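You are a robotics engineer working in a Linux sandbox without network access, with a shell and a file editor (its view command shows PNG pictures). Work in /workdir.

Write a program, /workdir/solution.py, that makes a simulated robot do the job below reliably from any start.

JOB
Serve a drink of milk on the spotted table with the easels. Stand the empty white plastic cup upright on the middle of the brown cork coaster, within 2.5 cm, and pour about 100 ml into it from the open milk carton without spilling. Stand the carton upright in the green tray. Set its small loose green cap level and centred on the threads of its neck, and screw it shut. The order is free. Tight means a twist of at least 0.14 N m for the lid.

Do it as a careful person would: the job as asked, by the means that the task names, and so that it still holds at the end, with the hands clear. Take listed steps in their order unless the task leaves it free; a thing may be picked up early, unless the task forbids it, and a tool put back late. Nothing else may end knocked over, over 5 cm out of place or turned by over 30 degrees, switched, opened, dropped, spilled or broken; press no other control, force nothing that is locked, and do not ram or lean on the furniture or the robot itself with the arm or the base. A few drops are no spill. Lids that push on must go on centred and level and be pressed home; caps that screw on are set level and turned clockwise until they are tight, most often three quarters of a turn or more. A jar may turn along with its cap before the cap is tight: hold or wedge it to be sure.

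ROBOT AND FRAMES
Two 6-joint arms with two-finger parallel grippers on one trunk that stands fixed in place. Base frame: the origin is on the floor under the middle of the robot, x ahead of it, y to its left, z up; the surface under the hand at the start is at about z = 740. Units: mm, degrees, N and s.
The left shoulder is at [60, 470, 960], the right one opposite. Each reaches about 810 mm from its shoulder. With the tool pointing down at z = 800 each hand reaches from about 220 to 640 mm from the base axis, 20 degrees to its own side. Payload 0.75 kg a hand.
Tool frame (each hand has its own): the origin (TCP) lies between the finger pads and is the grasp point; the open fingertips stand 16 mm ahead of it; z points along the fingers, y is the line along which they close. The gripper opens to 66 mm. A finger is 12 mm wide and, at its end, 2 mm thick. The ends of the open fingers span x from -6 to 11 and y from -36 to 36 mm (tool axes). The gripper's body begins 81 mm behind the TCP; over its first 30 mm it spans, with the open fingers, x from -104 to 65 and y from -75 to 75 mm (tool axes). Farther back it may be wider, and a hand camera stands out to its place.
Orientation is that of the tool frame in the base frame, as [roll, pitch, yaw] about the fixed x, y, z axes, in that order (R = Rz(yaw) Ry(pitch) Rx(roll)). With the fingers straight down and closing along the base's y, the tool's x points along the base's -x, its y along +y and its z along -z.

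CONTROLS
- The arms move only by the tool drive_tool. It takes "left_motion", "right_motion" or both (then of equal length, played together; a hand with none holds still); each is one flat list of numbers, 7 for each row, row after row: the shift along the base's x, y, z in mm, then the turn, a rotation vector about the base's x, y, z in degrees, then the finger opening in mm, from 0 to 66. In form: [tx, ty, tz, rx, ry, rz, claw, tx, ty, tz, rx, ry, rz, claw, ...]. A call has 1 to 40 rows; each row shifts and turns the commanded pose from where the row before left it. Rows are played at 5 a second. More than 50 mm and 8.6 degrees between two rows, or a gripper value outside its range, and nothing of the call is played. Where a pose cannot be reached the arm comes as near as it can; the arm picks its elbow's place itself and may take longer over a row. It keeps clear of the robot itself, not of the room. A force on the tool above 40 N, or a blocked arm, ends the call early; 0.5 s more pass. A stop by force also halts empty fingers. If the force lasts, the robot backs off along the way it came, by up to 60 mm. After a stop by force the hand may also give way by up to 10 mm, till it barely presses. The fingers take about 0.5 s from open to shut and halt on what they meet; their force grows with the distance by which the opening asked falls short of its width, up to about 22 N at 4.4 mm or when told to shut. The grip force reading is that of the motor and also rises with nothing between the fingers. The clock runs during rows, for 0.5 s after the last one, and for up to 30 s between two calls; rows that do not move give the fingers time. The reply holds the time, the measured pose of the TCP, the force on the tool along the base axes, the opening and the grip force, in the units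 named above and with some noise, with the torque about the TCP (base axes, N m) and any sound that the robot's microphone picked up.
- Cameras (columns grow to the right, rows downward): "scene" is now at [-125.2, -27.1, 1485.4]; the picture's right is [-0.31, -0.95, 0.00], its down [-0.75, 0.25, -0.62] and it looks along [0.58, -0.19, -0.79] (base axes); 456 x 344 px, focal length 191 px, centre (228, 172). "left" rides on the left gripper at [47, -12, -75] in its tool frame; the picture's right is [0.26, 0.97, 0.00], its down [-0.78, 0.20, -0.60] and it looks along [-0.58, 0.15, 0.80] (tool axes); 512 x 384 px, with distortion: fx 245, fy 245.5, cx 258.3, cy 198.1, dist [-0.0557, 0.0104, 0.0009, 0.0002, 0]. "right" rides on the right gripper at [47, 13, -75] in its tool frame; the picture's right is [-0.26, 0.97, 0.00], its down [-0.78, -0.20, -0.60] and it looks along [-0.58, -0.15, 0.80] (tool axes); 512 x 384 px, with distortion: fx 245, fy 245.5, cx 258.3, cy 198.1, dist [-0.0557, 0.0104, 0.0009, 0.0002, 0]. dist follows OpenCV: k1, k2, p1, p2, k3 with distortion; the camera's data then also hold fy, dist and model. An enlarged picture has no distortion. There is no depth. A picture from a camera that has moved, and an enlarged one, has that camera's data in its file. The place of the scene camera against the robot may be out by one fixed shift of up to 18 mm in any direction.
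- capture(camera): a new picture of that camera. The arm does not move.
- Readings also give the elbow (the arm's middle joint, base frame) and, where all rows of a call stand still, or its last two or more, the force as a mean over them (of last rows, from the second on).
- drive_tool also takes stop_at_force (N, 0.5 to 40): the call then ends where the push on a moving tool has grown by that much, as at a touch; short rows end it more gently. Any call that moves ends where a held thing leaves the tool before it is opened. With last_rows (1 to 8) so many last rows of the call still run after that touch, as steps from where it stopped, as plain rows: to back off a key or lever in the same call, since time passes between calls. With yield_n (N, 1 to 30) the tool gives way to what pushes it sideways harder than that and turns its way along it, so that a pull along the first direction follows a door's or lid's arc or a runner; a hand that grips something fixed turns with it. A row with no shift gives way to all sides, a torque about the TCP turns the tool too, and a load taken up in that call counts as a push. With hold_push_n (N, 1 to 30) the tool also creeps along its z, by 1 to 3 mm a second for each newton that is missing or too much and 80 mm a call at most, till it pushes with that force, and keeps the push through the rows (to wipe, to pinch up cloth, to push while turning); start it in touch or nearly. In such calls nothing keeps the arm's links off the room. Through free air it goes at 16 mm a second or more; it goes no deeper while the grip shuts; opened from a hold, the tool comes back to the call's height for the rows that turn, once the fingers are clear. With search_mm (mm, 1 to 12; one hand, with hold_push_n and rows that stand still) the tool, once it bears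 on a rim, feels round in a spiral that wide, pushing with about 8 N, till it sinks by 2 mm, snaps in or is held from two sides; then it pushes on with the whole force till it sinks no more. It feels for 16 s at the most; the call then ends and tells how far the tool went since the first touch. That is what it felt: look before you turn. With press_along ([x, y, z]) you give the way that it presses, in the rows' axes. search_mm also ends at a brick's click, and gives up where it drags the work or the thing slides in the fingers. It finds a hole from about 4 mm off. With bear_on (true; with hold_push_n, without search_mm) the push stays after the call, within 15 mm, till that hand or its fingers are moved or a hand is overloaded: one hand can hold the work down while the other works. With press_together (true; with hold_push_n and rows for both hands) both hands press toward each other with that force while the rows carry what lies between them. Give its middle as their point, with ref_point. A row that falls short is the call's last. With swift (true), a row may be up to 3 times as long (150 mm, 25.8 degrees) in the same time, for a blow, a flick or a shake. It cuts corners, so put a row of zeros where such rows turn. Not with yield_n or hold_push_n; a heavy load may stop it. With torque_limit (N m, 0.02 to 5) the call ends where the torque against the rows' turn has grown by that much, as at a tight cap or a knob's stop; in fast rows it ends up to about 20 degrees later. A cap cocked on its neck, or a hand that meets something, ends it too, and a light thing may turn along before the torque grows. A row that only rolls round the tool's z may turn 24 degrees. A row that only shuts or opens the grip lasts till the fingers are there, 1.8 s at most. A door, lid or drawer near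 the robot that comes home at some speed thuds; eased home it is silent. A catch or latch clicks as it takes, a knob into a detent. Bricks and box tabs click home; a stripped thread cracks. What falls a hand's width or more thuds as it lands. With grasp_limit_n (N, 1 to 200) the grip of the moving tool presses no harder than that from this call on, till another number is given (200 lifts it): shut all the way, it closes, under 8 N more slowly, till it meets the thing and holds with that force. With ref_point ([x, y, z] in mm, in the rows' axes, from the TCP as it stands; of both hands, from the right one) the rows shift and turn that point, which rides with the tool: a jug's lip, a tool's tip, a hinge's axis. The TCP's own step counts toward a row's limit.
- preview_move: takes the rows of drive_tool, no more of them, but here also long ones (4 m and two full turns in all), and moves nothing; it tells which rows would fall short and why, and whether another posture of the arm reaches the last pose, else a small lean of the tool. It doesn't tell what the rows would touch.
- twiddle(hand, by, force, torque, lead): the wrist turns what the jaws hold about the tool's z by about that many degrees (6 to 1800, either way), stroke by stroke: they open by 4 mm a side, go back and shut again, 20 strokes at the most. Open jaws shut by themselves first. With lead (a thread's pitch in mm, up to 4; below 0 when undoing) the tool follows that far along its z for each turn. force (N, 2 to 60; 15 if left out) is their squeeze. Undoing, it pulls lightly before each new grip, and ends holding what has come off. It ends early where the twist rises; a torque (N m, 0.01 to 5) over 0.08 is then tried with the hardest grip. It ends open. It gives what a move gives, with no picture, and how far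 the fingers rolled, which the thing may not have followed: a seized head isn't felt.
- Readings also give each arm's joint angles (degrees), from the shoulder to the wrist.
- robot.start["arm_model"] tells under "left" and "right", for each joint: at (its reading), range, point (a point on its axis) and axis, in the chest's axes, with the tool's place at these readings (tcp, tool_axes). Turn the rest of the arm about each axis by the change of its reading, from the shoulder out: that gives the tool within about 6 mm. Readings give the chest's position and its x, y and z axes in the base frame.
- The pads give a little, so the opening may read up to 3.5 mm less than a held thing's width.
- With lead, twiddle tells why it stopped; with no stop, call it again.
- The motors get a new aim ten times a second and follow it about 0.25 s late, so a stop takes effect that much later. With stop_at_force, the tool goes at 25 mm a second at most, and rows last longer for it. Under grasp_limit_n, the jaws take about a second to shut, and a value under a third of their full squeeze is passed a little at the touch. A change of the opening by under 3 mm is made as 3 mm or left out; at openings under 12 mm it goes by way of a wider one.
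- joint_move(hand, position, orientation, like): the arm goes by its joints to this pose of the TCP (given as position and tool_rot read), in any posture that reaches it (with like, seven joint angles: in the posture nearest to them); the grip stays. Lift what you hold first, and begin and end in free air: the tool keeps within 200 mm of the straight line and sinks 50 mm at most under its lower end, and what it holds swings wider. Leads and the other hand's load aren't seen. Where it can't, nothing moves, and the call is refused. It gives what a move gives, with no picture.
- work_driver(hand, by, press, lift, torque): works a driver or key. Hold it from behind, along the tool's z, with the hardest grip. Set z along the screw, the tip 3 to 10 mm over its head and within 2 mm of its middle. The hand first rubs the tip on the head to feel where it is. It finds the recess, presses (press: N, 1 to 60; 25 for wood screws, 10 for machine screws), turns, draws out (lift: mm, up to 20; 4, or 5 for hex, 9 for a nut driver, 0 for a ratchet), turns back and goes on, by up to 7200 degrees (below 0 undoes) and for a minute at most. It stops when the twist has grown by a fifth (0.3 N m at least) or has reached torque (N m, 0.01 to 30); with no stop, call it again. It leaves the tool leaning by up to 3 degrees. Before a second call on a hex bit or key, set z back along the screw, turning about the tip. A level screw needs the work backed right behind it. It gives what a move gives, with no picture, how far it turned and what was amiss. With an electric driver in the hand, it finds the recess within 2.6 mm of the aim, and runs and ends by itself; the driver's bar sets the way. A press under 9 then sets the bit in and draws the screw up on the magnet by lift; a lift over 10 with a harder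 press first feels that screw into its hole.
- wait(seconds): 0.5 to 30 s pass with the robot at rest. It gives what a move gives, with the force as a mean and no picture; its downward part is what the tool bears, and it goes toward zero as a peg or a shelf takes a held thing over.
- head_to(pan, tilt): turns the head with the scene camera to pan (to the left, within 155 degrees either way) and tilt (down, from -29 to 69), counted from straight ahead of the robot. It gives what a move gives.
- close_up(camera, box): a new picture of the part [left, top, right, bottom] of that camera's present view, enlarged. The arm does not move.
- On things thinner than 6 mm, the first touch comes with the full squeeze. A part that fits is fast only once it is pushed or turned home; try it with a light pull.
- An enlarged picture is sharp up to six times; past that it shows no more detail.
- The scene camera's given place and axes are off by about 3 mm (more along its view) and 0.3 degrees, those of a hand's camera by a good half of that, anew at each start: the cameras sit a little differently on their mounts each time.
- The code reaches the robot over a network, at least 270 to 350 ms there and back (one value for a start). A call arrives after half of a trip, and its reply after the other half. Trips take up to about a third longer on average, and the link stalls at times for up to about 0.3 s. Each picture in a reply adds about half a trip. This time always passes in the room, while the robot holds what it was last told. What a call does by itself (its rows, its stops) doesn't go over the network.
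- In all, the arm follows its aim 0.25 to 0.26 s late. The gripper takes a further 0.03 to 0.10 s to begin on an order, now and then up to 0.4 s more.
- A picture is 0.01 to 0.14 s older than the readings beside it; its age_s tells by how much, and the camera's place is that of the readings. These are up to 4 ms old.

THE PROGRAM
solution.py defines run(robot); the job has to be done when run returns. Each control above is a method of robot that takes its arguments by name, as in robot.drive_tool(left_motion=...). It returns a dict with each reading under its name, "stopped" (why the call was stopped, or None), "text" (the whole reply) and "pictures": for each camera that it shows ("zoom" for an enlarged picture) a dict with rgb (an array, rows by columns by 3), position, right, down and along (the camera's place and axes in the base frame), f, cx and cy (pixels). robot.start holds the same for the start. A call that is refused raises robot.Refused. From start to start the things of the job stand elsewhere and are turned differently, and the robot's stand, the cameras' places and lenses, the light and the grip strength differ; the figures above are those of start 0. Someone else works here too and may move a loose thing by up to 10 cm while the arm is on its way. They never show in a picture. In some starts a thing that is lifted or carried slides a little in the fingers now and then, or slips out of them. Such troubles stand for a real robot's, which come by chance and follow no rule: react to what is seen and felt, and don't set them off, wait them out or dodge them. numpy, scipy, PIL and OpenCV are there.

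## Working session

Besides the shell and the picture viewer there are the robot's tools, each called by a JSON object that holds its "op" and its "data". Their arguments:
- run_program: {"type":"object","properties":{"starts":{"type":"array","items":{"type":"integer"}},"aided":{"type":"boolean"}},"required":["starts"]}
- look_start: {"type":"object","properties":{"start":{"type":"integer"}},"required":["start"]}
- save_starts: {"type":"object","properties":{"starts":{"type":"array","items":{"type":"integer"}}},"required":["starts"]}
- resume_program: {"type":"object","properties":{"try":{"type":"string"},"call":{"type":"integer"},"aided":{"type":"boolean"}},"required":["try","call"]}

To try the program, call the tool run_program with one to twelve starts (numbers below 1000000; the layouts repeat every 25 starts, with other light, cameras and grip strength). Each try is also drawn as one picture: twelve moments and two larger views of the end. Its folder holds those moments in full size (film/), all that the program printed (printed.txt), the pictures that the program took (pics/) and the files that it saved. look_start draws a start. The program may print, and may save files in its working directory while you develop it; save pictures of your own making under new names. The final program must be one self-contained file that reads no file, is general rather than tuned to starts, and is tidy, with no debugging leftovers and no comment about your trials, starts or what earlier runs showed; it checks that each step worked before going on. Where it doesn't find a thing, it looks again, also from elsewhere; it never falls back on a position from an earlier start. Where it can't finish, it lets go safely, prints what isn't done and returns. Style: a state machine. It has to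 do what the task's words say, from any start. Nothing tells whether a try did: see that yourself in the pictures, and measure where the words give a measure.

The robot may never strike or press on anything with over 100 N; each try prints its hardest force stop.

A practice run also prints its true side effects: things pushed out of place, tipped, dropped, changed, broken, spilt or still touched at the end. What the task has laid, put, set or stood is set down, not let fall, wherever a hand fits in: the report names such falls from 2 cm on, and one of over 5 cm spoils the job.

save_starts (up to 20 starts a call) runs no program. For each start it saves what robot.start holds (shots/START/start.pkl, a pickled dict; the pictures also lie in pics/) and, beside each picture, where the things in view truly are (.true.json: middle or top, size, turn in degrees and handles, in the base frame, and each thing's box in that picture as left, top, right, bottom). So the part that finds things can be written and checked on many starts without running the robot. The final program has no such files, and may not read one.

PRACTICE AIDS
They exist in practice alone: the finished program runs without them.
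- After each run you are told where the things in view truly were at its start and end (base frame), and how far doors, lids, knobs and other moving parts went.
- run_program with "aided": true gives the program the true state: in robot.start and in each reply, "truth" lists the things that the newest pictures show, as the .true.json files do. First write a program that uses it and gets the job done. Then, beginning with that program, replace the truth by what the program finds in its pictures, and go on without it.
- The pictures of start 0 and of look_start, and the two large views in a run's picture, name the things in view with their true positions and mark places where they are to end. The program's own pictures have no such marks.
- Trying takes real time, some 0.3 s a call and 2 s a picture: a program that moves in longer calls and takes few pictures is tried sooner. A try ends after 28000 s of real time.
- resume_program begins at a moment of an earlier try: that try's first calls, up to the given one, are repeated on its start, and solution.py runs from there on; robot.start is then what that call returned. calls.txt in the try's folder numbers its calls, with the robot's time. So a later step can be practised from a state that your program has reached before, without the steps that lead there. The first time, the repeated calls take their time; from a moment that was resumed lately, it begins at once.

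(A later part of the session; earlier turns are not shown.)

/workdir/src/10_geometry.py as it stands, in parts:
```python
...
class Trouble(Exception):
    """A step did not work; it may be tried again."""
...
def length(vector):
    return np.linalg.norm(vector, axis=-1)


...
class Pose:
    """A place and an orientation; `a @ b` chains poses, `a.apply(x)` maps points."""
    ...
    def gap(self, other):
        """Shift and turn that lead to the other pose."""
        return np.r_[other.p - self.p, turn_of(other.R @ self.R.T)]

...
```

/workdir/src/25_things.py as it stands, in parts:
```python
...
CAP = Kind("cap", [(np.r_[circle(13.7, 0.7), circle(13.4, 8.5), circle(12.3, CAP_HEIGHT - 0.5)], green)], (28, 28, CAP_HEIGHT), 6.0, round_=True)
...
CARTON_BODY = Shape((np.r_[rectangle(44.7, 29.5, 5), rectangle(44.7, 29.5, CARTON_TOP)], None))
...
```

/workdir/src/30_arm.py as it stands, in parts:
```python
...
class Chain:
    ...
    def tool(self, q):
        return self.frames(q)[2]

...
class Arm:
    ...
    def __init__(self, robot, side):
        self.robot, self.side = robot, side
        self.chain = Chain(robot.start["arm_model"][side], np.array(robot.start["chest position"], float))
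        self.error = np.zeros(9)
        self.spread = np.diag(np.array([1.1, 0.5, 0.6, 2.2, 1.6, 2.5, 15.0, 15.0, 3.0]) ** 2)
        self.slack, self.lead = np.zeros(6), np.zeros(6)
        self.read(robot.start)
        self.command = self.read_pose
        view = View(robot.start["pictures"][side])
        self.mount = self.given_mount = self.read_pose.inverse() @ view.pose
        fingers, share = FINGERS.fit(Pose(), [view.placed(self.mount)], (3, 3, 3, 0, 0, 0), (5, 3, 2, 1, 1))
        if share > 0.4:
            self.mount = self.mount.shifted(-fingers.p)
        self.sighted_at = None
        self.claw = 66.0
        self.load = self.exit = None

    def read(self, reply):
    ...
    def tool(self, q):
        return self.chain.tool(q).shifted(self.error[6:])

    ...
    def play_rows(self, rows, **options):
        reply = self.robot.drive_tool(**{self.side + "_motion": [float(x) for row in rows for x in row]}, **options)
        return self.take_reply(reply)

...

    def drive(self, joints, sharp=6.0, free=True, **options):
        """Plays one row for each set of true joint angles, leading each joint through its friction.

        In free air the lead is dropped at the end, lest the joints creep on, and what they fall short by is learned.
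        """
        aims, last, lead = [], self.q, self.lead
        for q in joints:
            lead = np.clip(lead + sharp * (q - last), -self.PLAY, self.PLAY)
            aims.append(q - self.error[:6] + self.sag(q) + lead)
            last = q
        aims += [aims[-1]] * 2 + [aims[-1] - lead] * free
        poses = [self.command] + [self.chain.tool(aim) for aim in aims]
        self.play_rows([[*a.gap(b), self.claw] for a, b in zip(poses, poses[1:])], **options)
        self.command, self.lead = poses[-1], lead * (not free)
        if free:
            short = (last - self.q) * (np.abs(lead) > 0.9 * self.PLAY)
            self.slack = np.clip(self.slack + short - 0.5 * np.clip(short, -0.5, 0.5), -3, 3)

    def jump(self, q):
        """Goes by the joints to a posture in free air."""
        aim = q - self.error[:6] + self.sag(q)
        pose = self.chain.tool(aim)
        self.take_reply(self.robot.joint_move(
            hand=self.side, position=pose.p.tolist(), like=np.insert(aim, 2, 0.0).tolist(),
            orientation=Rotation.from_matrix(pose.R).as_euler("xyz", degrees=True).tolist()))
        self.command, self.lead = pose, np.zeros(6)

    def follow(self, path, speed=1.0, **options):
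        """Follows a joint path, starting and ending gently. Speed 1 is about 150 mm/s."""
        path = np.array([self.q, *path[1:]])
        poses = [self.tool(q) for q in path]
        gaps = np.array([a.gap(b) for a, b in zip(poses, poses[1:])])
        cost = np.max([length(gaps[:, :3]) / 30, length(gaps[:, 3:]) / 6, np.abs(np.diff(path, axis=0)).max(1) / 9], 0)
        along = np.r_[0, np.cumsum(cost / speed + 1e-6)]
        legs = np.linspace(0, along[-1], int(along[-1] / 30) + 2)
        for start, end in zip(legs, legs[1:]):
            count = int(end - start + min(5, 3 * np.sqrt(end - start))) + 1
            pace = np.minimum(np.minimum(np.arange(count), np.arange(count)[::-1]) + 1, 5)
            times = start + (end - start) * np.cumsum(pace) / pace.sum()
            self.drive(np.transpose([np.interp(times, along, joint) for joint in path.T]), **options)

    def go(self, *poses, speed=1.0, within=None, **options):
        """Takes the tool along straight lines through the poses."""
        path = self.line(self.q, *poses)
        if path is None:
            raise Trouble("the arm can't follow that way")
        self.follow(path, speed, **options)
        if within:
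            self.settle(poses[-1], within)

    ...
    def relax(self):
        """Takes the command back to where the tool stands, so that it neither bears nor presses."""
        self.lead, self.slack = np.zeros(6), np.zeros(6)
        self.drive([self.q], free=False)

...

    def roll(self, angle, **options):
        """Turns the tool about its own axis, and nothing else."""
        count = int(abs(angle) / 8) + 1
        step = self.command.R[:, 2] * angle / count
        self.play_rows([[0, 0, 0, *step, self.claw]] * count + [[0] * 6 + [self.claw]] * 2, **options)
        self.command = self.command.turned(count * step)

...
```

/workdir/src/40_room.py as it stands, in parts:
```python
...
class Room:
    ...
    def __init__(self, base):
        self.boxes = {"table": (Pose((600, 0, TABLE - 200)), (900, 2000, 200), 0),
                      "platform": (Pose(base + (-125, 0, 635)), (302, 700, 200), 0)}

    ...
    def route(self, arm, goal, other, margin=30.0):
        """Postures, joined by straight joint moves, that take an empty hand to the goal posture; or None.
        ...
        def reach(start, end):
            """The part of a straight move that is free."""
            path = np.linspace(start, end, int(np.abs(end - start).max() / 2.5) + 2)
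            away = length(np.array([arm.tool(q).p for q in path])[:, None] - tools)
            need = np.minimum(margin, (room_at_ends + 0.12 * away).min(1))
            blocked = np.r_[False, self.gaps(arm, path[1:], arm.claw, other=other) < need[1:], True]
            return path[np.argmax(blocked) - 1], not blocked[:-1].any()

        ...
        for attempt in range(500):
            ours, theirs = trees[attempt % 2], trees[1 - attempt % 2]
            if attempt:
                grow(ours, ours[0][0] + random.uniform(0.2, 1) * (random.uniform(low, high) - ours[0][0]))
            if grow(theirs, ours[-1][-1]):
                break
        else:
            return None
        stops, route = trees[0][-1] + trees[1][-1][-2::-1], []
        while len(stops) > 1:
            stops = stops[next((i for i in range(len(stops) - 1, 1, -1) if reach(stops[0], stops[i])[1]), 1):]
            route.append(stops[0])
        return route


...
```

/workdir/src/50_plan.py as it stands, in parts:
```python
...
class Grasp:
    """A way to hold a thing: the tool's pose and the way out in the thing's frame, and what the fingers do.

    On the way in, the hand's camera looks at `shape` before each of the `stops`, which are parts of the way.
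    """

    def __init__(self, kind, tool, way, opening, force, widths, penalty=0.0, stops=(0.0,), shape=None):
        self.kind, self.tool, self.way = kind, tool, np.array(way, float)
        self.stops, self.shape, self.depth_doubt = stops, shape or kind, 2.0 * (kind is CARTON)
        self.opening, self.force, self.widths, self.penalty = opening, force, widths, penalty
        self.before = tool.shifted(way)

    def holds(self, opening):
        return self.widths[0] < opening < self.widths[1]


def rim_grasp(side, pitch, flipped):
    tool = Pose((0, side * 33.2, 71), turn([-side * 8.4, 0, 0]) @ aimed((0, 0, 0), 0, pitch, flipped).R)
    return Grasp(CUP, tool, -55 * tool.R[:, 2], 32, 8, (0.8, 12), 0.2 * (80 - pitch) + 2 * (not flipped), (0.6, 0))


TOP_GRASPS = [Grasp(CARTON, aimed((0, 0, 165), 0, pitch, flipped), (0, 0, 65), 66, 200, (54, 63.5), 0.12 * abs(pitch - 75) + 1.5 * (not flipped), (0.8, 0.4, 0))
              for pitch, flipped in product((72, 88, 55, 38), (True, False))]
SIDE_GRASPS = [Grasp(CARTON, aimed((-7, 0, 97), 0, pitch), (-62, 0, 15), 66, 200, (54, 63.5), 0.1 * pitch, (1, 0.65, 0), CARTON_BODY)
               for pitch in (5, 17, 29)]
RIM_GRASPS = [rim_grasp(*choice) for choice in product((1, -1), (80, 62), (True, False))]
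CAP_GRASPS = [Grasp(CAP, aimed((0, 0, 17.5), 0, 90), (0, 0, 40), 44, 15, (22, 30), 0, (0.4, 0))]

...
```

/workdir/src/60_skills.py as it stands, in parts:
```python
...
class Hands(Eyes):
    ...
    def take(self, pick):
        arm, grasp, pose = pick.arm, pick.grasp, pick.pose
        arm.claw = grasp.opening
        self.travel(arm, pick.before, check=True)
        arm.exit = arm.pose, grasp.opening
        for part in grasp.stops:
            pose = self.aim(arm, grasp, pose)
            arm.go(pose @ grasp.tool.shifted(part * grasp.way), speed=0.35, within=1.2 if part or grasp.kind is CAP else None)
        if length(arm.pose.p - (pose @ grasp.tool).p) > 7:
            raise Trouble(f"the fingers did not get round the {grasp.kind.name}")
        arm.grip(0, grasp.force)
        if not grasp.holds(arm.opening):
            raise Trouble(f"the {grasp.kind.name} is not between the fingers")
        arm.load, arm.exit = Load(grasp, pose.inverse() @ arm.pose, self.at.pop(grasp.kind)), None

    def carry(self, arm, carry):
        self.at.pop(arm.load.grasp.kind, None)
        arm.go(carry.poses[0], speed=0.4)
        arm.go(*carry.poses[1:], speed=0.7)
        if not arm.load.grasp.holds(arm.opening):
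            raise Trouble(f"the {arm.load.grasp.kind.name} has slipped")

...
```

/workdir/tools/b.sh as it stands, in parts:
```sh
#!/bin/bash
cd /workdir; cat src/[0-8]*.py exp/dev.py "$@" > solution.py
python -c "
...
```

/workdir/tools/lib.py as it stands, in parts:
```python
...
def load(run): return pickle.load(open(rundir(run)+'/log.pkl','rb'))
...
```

```bash
cd /workdir; cut -c1-220 runs/022_start0/debug.txt | head -70; tail -12 runs/022_start0/calls.txt | cut -c1-200
```

```text
[0 0] == begin cpu 1
[0 0]   sight right True [ 5.  -1.3 -0.4 -0.1  1.5 -0.6]
[0 0]   sight left True [ 5.7  3.7  0.4 -0.2  1.8 -3.2]
[1 4]   jump r [ 31.5  -0.9  81.2   0.7 101.6  32.1] -> [-25.3 -28.1 112.9   0.   95.2 -25.3]
[2 6]   jump l [ 62.6  31.4  46.7   1.7 103.4  59.8] -> [ 22.4 -33.1 116.2  -0.   96.9  22.4]
[6 8]   search carton (array([ 420.7, -153.2,  740. ]), np.float64(0.75))
[7 8]   fit CARTON confirm sh 0.94 d [-0.5 -0.2  0.  -0.  -0.  -0.1] mid [ 420.2 -153.4  841.8] 52 0 true ([414.0, -154.0, 842.0], 52.0, 0)
[7 8]   search cup (array([527.9, 373.7, 740. ]), np.float64(0.35))
[8 8]   fit CUP confirm sh 0.38 d [ 0.3 -0.7 -0.  -0.   0.   0.3] mid [528.2 373.  781.5] 1 0 true ([535.0, -242.0, 782.0], 17.0, 0)
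[8 8]   search tray (array([348.7,  39.9, 740. ]), np.float64(0.54))
[9 8]   fit TRAY confirm sh 0.70 d [-0.2  0.7  0.   0.   0.  -0. ] mid [348.5  40.5 752.5] 0 0 true ([340.0, 40.0, 752.0], -90.0, 0)
[9 8]   search coaster (array([ 251.3, -226.2,  740. ]), np.float64(0.57))
[10 8]   fit COASTER confirm sh 0.70 d [ 0.9  0.2 -0.   0.   0.   0.1] mid [ 252.2 -225.9  742. ] 53 0 true ([247.0, -226.0, 742.0], 144.0, 0)
[10 8]   search cap (array([306. , 170.5, 740. ]), np.float64(1.0))
[11 8]   fit CAP confirm sh 0.95 d [-0.2  0.  -0.  -0.   0.   0. ] mid [305.8 170.5 745.5] 0 0 true ([300.0, 170.0, 745.0], -180.0, 0)
[11 8]   easel [   0.  434. -520. -318.]
[11 8]   easel [  1. 464. -62. 434.]
[13 18]   sight right True [ 0.7 -0.5  0.4  0.1  0.  -0.1]
[13 18]   search cup (array([ 542. , -241.9,  740. ]), np.float64(0.91))
[13 18]   fit CUP confirm sh 0.90 d [ 0.  -0.   0.   0.   0.   3.6] mid [ 542.1 -241.9  781.5] 7 0 true ([535.0, -242.0, 782.0], 17.0, 0)
[14 24] == take_carton_by_top cpu 5
[14 24]   pick right TOP_GRASPS[1] yaw 52 merit 25 [ 40.5  16.8 100.1   4.8  45.6 -14. ]
[17 38]   sight right True [ 0.   0.5  0.   0.3  0.2 -0. ]
[19 42]   sight right True [ 0.2  0.9  0.2  0.2 -0.  -0.1]
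[19 42]   fit CARTON aim sh 0.96 d [-0.5  0.3 -0.2 -0.   0.  -0.2] mid [ 419.7 -153.1  841.5] 52 0 true ([414.0, -154.0, 842.0], 52.0, 0)
[23 50]   go r [ 419.7 -153.1  956.8] gap [ 0.   1.1  0.5  0.3 -0.  -0.2] calls 4 open 65.9 F [-2.6 -0.8 -3.3]
[24 50]   sight right True [ 0.5  0.5  0.4  0.1 -0.  -0.1]
[24 50]   fit CARTON aim sh 0.96 d [ 0.3  0.  -0.1 -0.   0.  -0. ] mid [ 420.  -153.1  841.4] 52 0 true ([414.0, -154.0, 842.0], 52.0, 0)
[30 62]   go r [ 420.  -153.1  930.7] gap [ 0.1 -0.6  0.4 -0.   0.1 -0.2] calls 6 open 65.9 F [-0.6  1.4 -2.6]
[31 62]   sight right False [ 0.1  0.5  0.3  0.1 -0.1 -0. ]
[31 62]   fit CARTON aim sh 0.91 d [-0.1 -0.4  0.  -0.   0.   0. ] mid [ 419.9 -153.5  841.4] 52 0 true ([414.0, -154.0, 842.0], 52.0, 0)
[32 66]   go r [ 419.9 -153.5  904.7] gap [-0.4  1.1  1.   0.1 -0.2  0.2] calls 1 open 65.9 F [-2.  -2.9 -2.8]
[33 67]   grip r (0, 200) 60.3 22.3 moved [-0.5  0.5  0.1]
[33 67] == set_carton cpu 10
[33 67]   carry merit 20 [array([ 419.9, -154.1,  949.1]), array([371.8, -57.1, 949.1]), array([323.7,  39.9, 949.1])]
[34 71]    STOP stopped in row 11 (right hand): the held thing left the tool; the commanded pose is now the measured one
[34 71] !! TROUBLE stopped in row 11 (right hand): the held thing left the tool; the commanded pose is now the measured one
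[34 71] == recover cpu 10
[36 74]   grip r (66,) 65.5 0.0 moved [0.1 0.1 0. ]
[37 78]   go r [ 420.3 -153.6 1015.8] gap [  0.1  -1.4 -10.3  -0.8   1.   -0.2] calls 1 open 65.5 F [-6.5 -4.6 -5.6]
[38 79] == survey cpu 10
[41 84]   search carton (array([ 417.8, -158.7,  740. ]), np.float64(0.88))
[42 84]   fit CARTON confirm sh 0.93 d [-0.4 -0.   0.  -0.  -0.   0.1] mid [ 417.4 -158.7  841.8] 51 0 true ([411.0, -159.0, 842.0], 51.0, 0)
[43 84]   fit CUP confirm sh 0.70 d [ 0.  -0.1 -0.   0.   0.   0.8] mid [ 542.1 -242.   781.5] 8 0 true ([535.0, -242.0, 782.0], 17.0, 0)
[44 84]   fit TRAY confirm sh 0.70 d [-0. -0.  0.  0.  0.  0.] mid [348.5  40.5 752.5] 0 0 true ([340.0, 40.0, 752.0], -90.0, 0)
[45 84]   fit COASTER confirm sh 0.70 d [-0. -0. -0.  0.  0.  0.] mid [ 252.2 -226.   742. ] 54 0 true ([247.0, -226.0, 742.0], 144.0, 0)
[46 84]   fit CAP confirm sh 0.95 d [ 0.   0.1 -0.  -0.   0.   0. ] mid [305.9 170.6 745.5] 0 0 true ([300.0, 170.0, 745.0], -180.0, 0)
[46 84] == take_carton_by_top cpu 11
[46 84]   pick right TOP_GRASPS[1] yaw 51 merit 25 [ 41.   15.7 101.4   4.5  45.3 -13.2]
[49 104]   sight right True [ 0.2  0.5  0.3  0.1 -0.1 -0. ]
[51 107]   sight right True [-0.9 -0.9  2.3  0.1 -0.   0.1]
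[51 107]   fit CARTON aim sh 0.96 d [-1.4 -1.1  1.6 -0.   0.  -0.3] mid [ 416.  -159.8  843.4] 51 0 true ([411.0, -159.0, 842.0], 51.0, 0)
[52 111]   go r [ 416.  -159.8  958.6] gap [-0.4  0.3  0.9 -0.2 -0.  -0.1] calls 1 open 65.5 F [6.3 6.4 1.1]
[53 111]   sight right True [ 1.1  1.8 -0.5 -0.  -0.  -0. ]
[53 111]   fit CARTON aim sh 0.96 d [ 0.7  0.9 -0.9 -0.   0.  -0.1] mid [ 416.7 -158.9  842.4] 51 0 true ([411.0, -159.0, 842.0], 51.0, 0)
[55 116]   go r [ 416.7 -158.9  931.7] gap [-1.1  0.4 -0.2 -0.   0.1 -0.2] calls 2 open 65.5 F [-3.2 -2.2 -4.1]
[56 116]   sight right True [ 0.3  0.7 -0.4  0.  -0.1 -0.1]
[56 116]   fit CARTON aim sh 0.94 d [ 0.3  0.2 -0.7 -0.   0.   0.1] mid [ 417.  -158.7  841.8] 51 0 true ([411.0, -159.0, 842.0], 51.0, 0)
[57 120]   go r [ 417.  -158.7  905. ] gap [ 0.1  1.   0.9 -0.1 -0.2  0.1] calls 1 open 65.5 F [-4.6 -3.3 -3.4]
[58 122]   grip r (0, 200) 60.3 22.1 moved [-0.1  0.   0.1]
[58 122] == set_carton cpu 18
[58 122]   carry merit 20 [array([ 416.8, -159.7,  949.2]), array([370.2, -60.1, 949.2]), array([323.6,  39.5, 949.2])]
[59 125]   go r [ 416.8 -159.7  949.2] gap [-0.2  2.   8.8  1.  -0.8  0.3] calls 1 open 60.3 F [ 6.5  4.5 -6.8]
[60 130]   go r [323.6  39.5 949.2] gap [-0.1  0.4 -0.4 -0.2 -0.1 -0.1] calls 1 open 60.3 F [ 0.   0.9 -4.3]
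[61 130]   fit TRAY confirm sh 0.86 d [ 0.2 -0.   0.   0.   0.  -0. ] mid [348.6  40.5 752.5] 0 0 true ([340.0, 40.0, 752.0], -90.0, 0)
[62 133]   go r [323.6  39.5 917.2] gap [ 0.4  1.6  0.5  0.2  0.  -0.1] calls 1 open 60.3 F [ -8.9 -14.9 -10.2]
[63 136]   go r [323.3  37.9 903.2] gap [-0.6 -1.8 -5.7 -1.   0.2  0.1] calls 1 open 60.3 F [5.2 9.7 9.4]
[64 137]   relax [ 0.4  0.1  0.2  0.2 -0.   0.1]
[64 137]   set [1.4 2.9 0.9] ([320.0, 41.0, 846.0], 75.0, 0)
[65 139]   grip r (66,) 65.9 0.1 moved [0.6 0.8 0.9]
73 157.8 s close_up
74 163.3 s drive_tool
75 164.9 s wait
76 166.4 s wait
77 168.1 s wait
78 169.4 s wait
79 171.1 s wait
80 172.4 s wait
81 174.0 s wait
82 175.4 s wait
83 177.1 s wait
84 178.4 s wait
```

```bash
cd /workdir; cut -c1-220 runs/022_start0/debug.txt | sed -n 71,100p; python - <<'E'
exec(open('/workdir/tools/lib.py').read())
L=load('022')
e=[e for e in L if e[0]=='drive_tool'][-1]; print(np.array(e[2]['right_motion']).reshape(-1,7)); print(e[3]['text'][:600])
e=[e for e in L if e[0]=='drive_tool'][-2]; print(e[3]['right_joint angles'])
E
```

```text
[66 142]   go r [324.2  38.7 974.1] gap [-1.3 -0.9 -9.2 -1.2  0.5 -0. ] calls 1 open 65.9 F [ 8.2 15.   2.7]
[66 142] == survey cpu 18
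[69 156]   fit CARTON confirm sh 0.92 d [ 0.4 -2.3  0.   0.  -0.  -0.1] mid [325.3  41.1 845.8] 75 0 true ([320.0, 40.0, 845.0], 75.0, 0)
[70 156]   fit CUP confirm sh 0.90 d [-0.1 -0.   0.  -0.   0.  -1.3] mid [ 542.  -242.1  781.5] 7 0 true ([535.0, -242.0, 782.0], 17.0, 0)
[71 156]   fit TRAY confirm sh 0.85 d [-0.1  0.1  0.   0.   0.  -0. ] mid [348.6  40.5 752.5] 0 0 true ([340.0, 40.0, 752.0], -90.0, 0)
[72 156]   fit COASTER confirm sh 0.68 d [-0.2 -0.1 -0.   0.   0.   0.1] mid [ 252. -226.  742.] 54 0 true ([247.0, -226.0, 742.0], 144.0, 0)
[73 156]   fit CAP confirm sh 0.93 d [-0. -0. -0. -0.  0. -0.] mid [305.8 170.6 745.5] 0 0 true ([300.0, 170.0, 745.0], -180.0, 0)
[73 156] == take_cup cpu 18
[73 156]   pick right RIM_GRASPS[0] yaw 7 merit 25 [  34.1   42.4   74.1  -14.    59.1 -146.6]
[74 163] == recover cpu 19
[76 166] == survey cpu 19
[76 166] == recover cpu 19
[78 169] == survey cpu 19
[78 169] == recover cpu 19
[80 172] == survey cpu 19
[80 172] == recover cpu 19
[82 175] == survey cpu 19
[82 175] == recover cpu 19
[84 178] == survey cpu 19
[84 178] == wind_up cpu 19
[[  2.31   1.9    6.53  -0.16  -1.11   1.37  32.  ]
 [  2.82   0.86  10.95  -0.95  -2.01   1.95  32.  ]
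 [  5.86   0.62  13.05  -1.04  -2.08   2.93  32.  ]
 [  7.47   1.19  17.79  -1.54  -2.87   3.89  32.  ]
 [  7.98   2.39  22.75  -2.06  -3.53   4.84  32.  ]
 [  6.4    3.32  23.22  -2.22  -3.49   4.8   32.  ]
 [  4.75   4.14  23.57  -2.38  -3.45   4.74  32.  ]
 [  3.05   4.87  23.81  -2.53  -3.43   4.66  32.  ]
 [  1.29   5.5   23.94  -2.69  -3.42   4.57  32.  ]
 [ -0.51   6.01  23.96  -2.84  -3.42   4.47  32.  ]
 [ -2.34   6.42  23.86  -2.99  -3.44   4.35  32.  ]
 [ -4.2    6.71  23.65  -3.13  -3.47   4.22  32.  ]
 [ -6.07   6.88  23.33  -3.26  -3.51   4.07  32.  ]
 [ -7.94   6.93  22.89  -3.39  -3.56   3.91  32.  ]
 [ -9.8    6.86  22.34  -3.5   -3.63   3.73  32.  ]
 [-11.64   6.66  21.68  -3.6   -3.7    3.54  32.  ]
 [-13.45   6.34  20.9   -3.69  -3.79   3.34  32.  ]
 [-15.21   5.9   20.    -3.77  -3.89   3.13  32.  ]
 [-13.41   4.32  15.28  -3.06  -3.19   2.34  32.  ]
 [-10.76   2.97  11.    -2.31  -2.44   1.66  32.  ]
 [ -7.49   1.83   7.1   -1.55  -1.65   1.06  32.  ]
 [ -3.83   0.87   3.47  -0.77  -0.83   0.51  32.  ]
 [  0.     0.     0.     0.     0.     0.    32.  ]
 [  0.     0.     0.     0.     0.     0.    32.  ]
 [ 11.77  -1.76  -3.42   0.24   1.3   -0.45  32.  ]]
t: 163.3
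left_position: [235.2, 404.9, 1080.8]
left_tool_rot: [178.9, 1.7, -177.1]
left_ft_force: [-0.6, -0.5, 0.4]
left_ft_torque: [0.0, 0.03, -0.01]
left_opening: 65.9
left_grip_force: 0.0
left_joint angles: [22.3, -33.2, 0.0, 116.2, -1.7, 96.0, 25.0]
left_elbow: [-45.9, 512.9, 1243.9]
right_position: [237.2, -489.1, 1408.7]
right_tool_rot: [-123.0, 11.3, -102.4]
right_ft_force: [1.8, 0.9, -13.4]
right_ft_torque: [-0.06, -0.28, -0.15]
right_opening: 31.9
right_grip_force: 0.0
right_joint angles: [-23.1, -33.5, 0.0, 58.2, 15.3, 98.5, -84.1]
right_elbow: [-46.0, -425.1, 1243.1]
right hand out 
[-26.5, -30.2, 0.0, 115.0, -0.8, 95.3, -27.2]
```

```bash
cd /workdir; python - <<'E'
exec(open('/workdir/tools/lib.py').read())
L=load('022')
e=[e for e in L if e[0]=='drive_tool'][-1]; print(e[3]['text'][540:1100]); print([k for k in e[3]])
ks={}
for e in L:
    if e[0] in('drive_tool','joint_move','wait'):
        for k in e[3]: ks[k]=ks.get(k,0)+1
print(ks)
e=[e for e in L if e[0]=='drive_tool' and e[3]['stopped']][0]; print(e[3]['text'][:100],e[3]['right_position'],e[3]['right_opening'],e[3]['text'][540:1000])
E
```

```text
 -84.1]
right_elbow: [-46.0, -425.1, 1243.1]
right hand out of reach, approached as far as the arm can: row 17 (row 17: the arm can't take that pose from this posture; short by 23.0 mm and 5.0 degrees)
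right joints allow a turn about the tool's z of: [270.0, -90.0]
chest position: [0.0, -0.1, 960.0]
chest axes: [[1.0, 0.0, 0.0], [0.0, 1.0, 0.0], [0.0, 0.0, 1.0]]
head pan, tilt: [-0.1, 50.0]
['stopped', 'text', 't', 'left_position', 'left_tool_rot', 'left_ft_force', 'left_ft_torque', 'left_opening', 'left_grip_force', 'left_joint angles', 'left_elbow', 'right_position', 'right_tool_rot', 'right_ft_force', 'right_ft_torque', 'right_opening', 'right_grip_force', 'right_joint angles', 'right_elbow', 'right hand out of reach, approached as far as the arm can', "right joints allow a turn about the tool's z of", 'chest position', 'chest axes', 'head pan, tilt', 'truth', 'pictures']
{'stopped': 53, 'text': 53, 't': 53, 'left_position': 53, 'left_tool_rot': 53, 'left_ft_force': 53, 'left_ft_torque': 53, 'left_opening': 53, 'left_grip_force': 53, 'left_joint angles': 53, 'left_elbow': 53, 'right_position': 53, 'right_tool_rot': 53, 'right_ft_force': 53, 'right_ft_torque': 53, 'right_opening': 53, 'right_grip_force': 53, 'right_joint angles': 53, 'right_elbow': 53, 'chest position': 53, 'chest axes': 53, 'head pan, tilt': 53, 'truth': 53, 'pictures': 53, "right joints allow a turn about the tool's z of": 39, 'left_mean force': 18, 'right_mean force': 18, 'stopped in row 11 (right hand)': 1, 'right hand out of reach, approached as far as the arm can': 1}
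t: 70.7
left_position: [234.8, 404.5, 1080.9]
left_tool_rot: [178.8, 1.5, -177.1]
left_ft_force: [1. [413.4, -150.4, 952.5] 21.0 6]
right_elbow: [156.0, -385.9, 1238.1]
right joints allow a turn about the tool's z of: [180.0, -160.0]
chest position: [0.0, -0.1, 960.0]
chest axes: [[1.0, 0.0, -0.0001], [0.0, 1.0, 0.0], [0.0001, 0.0, 1.0]]
head pan, tilt: [-0.1, 50.0]
stopped in row 11 (right hand): the held thing left the tool; the commanded pose is now the measured one
```

```bash
cd /workdir; cat > tools/ed.py <<'E'
def sub(p,a,b,n=1):
    p='/workdir/'+p; s=open(p).read(); assert a in s,(p,a); assert n==0 or s.count(a)==n,(p,a,s.count(a)); open(p,'w').write(s.replace(a,b))
G,C,T,A,RM,M,P,S,J,DV=['src/10_geometry.py','src/20_cameras.py','src/25_things.py','src/30_arm.py','src/40_room.py','src/45_milk.py','src/50_plan.py','src/60_skills.py','src/70_job.py','exp/dev.py']
E
python - <<'E'
exec(open('/workdir/tools/ed.py').read())
sub(A,"""        poses = [self.command] + [self.chain.tool(aim) for aim in aims]
        self.play_rows([[*a.gap(b), self.claw] for a, b in zip(poses, poses[1:])], **options)
        self.command, self.lead = poses[-1], lead * (not free)
        if free:
            short = (last - self.q) * (np.abs(lead) > 0.9 * self.PLAY)
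            self.slack = np.clip(self.slack + short - 0.5 * np.clip(short, -0.5, 0.5), -3, 3)
""","""        poses = [self.command] + [self.chain.tool(aim) for aim in aims]
        rows = []
        for a, b in zip(poses, poses[1:]):
            step = a.gap(b)
            count = int(max(length(step[:3]) / 48, length(step[3:]) / 8.4)) + 1
            rows += [[*step / count, self.claw]] * count
        for first in range(0, len(rows), 40):
            self.play_rows(rows[first:first + 40])
        self.command, self.lead = poses[-1], lead * (not free)
        if free and np.abs(last - self.q).max() > 6:
            raise Trouble("the arm has not got to where it was sent")
        if free:
            short = (last - self.q) * (np.abs(lead) > 0.9 * self.PLAY)
            self.slack = np.clip(self.slack + short - 0.5 * np.clip(short, -0.5, 0.5), -3, 3)
            self.unloaded_slack = self.unloaded_slack if self.load else self.slack
""")
sub(A,"def drive(self, joints, sharp=6.0, free=True, **options):","def drive(self, joints, sharp=6.0, free=True):")
sub(A,"def follow(self, path, speed=1.0, **options):","def follow(self, path, speed=1.0, free=True):")
sub(A,"for joint in path.T]), **options)","for joint in path.T]), free=free)")
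sub(A,"within=None, **options):","within=None, free=True):")
sub(A,"self.follow(path, speed, **options)","self.follow(path, speed, free)")
sub(A,"        self.slack, self.lead = np.zeros(6), np.zeros(6)\n        self.read(robot.start)","        self.slack = self.unloaded_slack = self.lead = np.zeros(6)\n        self.read(robot.start)")
sub(A,"self.lead, self.slack = np.zeros(6), np.zeros(6)","self.lead, self.slack = np.zeros(6), self.unloaded_slack")
sub(A,"def roll(self, angle, **options):","def roll(self, angle):")
sub(A,"[[0] * 6 + [self.claw]] * 2, **options)","[[0] * 6 + [self.claw]] * 2)")
sub(RM,"""        stops, route = trees[0][-1] + trees[1][-1][-2::-1], []
        while len(stops) > 1:
            stops = stops[next((i for i in range(len(stops) - 1, 1, -1) if reach(stops[0], stops[i])[1]), 1):]
            route.append(stops[0])
        return route
""","""        stops, route = trees[0][-1] + trees[1][-1][-2::-1], [ends[0]]
        while len(stops) > 1:
            stops = stops[next((i for i in range(len(stops) - 1, 1, -1) if reach(stops[0], stops[i])[1]), 1):]
            route.append(stops[0])
        for part, joints, i in product((1, 0.5, 0.5, 0.3), ([2], [1], [0], [3, 4, 5]), range(1, len(route) - 1)):
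            tighter = route[i].copy()
            tighter[joints] += part * ((route[i - 1] + route[i + 1]) / 2 - route[i])[joints]
            if reach(route[i - 1], tighter)[1] and reach(tighter, route[i + 1])[1]:
                route[i] = tighter
        return route[1:]
""")
sub(RM,"""(302, 700, 200), 0)}""","""(302, 700, 200), 0),
                      "head": (Pose(base + (-160, 0, 1480)), (130, 130, 130), 130)}""")
sub(P,"(0.6, 0))","((0.6, 2.5), (0, None)))")
sub(P,"(0.8, 0.4, 0))","((0.8, 1.3), (0, None)))")
sub(P,"(1, 0.65, 0), CARTON_BODY)","((1, 1.3), (0.65, None), (0, None)), CARTON_BODY)")
sub(P,"0, (0.4, 0))]","0, ((0.4, 1.2), (0, 1.2)))]")
sub(P,"before each of the `stops`, which are parts of the way.","before it goes to each of the `stops`: a part\n    of the way, and how exactly to stand there.")
sub(P,"penalty=0.0, stops=(0.0,), shape=None)","penalty, stops, shape=None)")
sub(S,"for part in grasp.stops:","for part, within in grasp.stops:")
sub(S,"within=1.2 if part or grasp.kind is CAP else None)","within=within)")
sub(S,"arm.go(carry.poses[0], speed=0.4)","arm.go(carry.poses[0], speed=0.4, within=5)")
E
tools/b.sh
```

```text
built
```

{"op": "run_program", "data": {"starts": [0], "aided": true}}

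```text
start 0: the program ran to its end; ended at 404 s after 213 calls; force stops 0; side effects: none; picture: runs/023_start0/film.png
truly, at the start (base frame, mm): plastic cup middle [535.0, -242.0, 782.0], turned 17.0 degrees; cork coaster back middle [247.0, -226.0, 742.0], turned 144.0 degrees; long life milk carton middle [414.0, -154.0, 842.0], turned 52.0 degrees; finished tray top [340.0, 40.0, 744.0], turned -90.0 degrees; finished work tray middle [340.0, 40.0, 752.0], turned -90.0 degrees; lid middle [300.0, 170.0, 745.0], turned -180.0 degrees; near table easel board middle [573.0, 178.0, 909.0], turned to 56.2 degrees (shut 20.0, open 80.0); flower painting middle [539.0, 228.0, 885.0], turned -90.0 degrees; coloured pencil middle [278.0, -349.0, 744.0], turned -160.0 degrees; pencil sketch middle [405.0, -225.0, 740.0], its own corners [[396.0, -43.0, 740.0], [231.0, -173.0, 740.0], [414.0, -407.0, 741.0], [579.0, -277.0, 740.0]], 100% lying open; blank canvas middle [554.0, -582.0, 952.0], turned -90.0 degrees; far table easel board middle [543.0, -572.0, 909.0], turned to 56.2 degrees (shut 20.0, open 80.0)
truly, at the end (base frame, mm): plastic cup middle [254.0, -220.0, 786.0], turned 31.0 degrees; cork coaster back middle [247.0, -225.0, 742.0], turned 145.0 degrees; long life milk carton middle [367.0, 39.0, 845.0], turned 44.0 degrees; finished tray top [340.0, 40.0, 744.0], turned -90.0 degrees; blank canvas middle [553.0, -582.0, 952.0], turned -90.0 degrees; far table easel board middle [543.0, -572.0, 909.0], turned to 56.2 degrees (shut 20.0, open 80.0); pencil sketch middle [365.0, -685.0, 740.0], its own corners [[465.0, -585.0, 740.0], [255.0, -596.0, 740.0], [265.0, -785.0, 740.0], [475.0, -774.0, 740.0]], 100% lying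 open; coloured pencil middle [278.0, -349.0, 744.0], turned -160.0 degrees; flower painting middle [539.0, 228.0, 885.0], turned -90.0 degrees; lid middle [367.0, 39.0, 945.0], turned -146.0 degrees; near table easel board middle [573.0, 178.0, 909.0], turned to 56.2 degrees (shut 20.0, open 80.0)
truly, parts that move: near table easel board turns from 20 (shut) to 80 (open) degrees: 56.2 at the start, 56.2 to 56.2 on the way, 56.2 at the end; far table easel board turns from 20 (shut) to 80 (open) degrees: 56.2 at the start, 56.2 to 56.2 on the way, 56.2 at the end; far table easel stay turns from -45 (shut) to 60 (open) degrees: 0.2 at the start, 0.2 to 0.2 on the way, 0.2 at the end; near table easel stay turns from -45 (shut) to 60 (open) degrees: 0.2 at the start, 0.2 to 0.2 on the way, 0.2 at the end
pour h175 s60 m25 milk 90
seat_cap: cap and neck are not both to be seen
Done: 90 ml served, carton shut and in the tray.
calls 213 t 401.8 cpu 28
```

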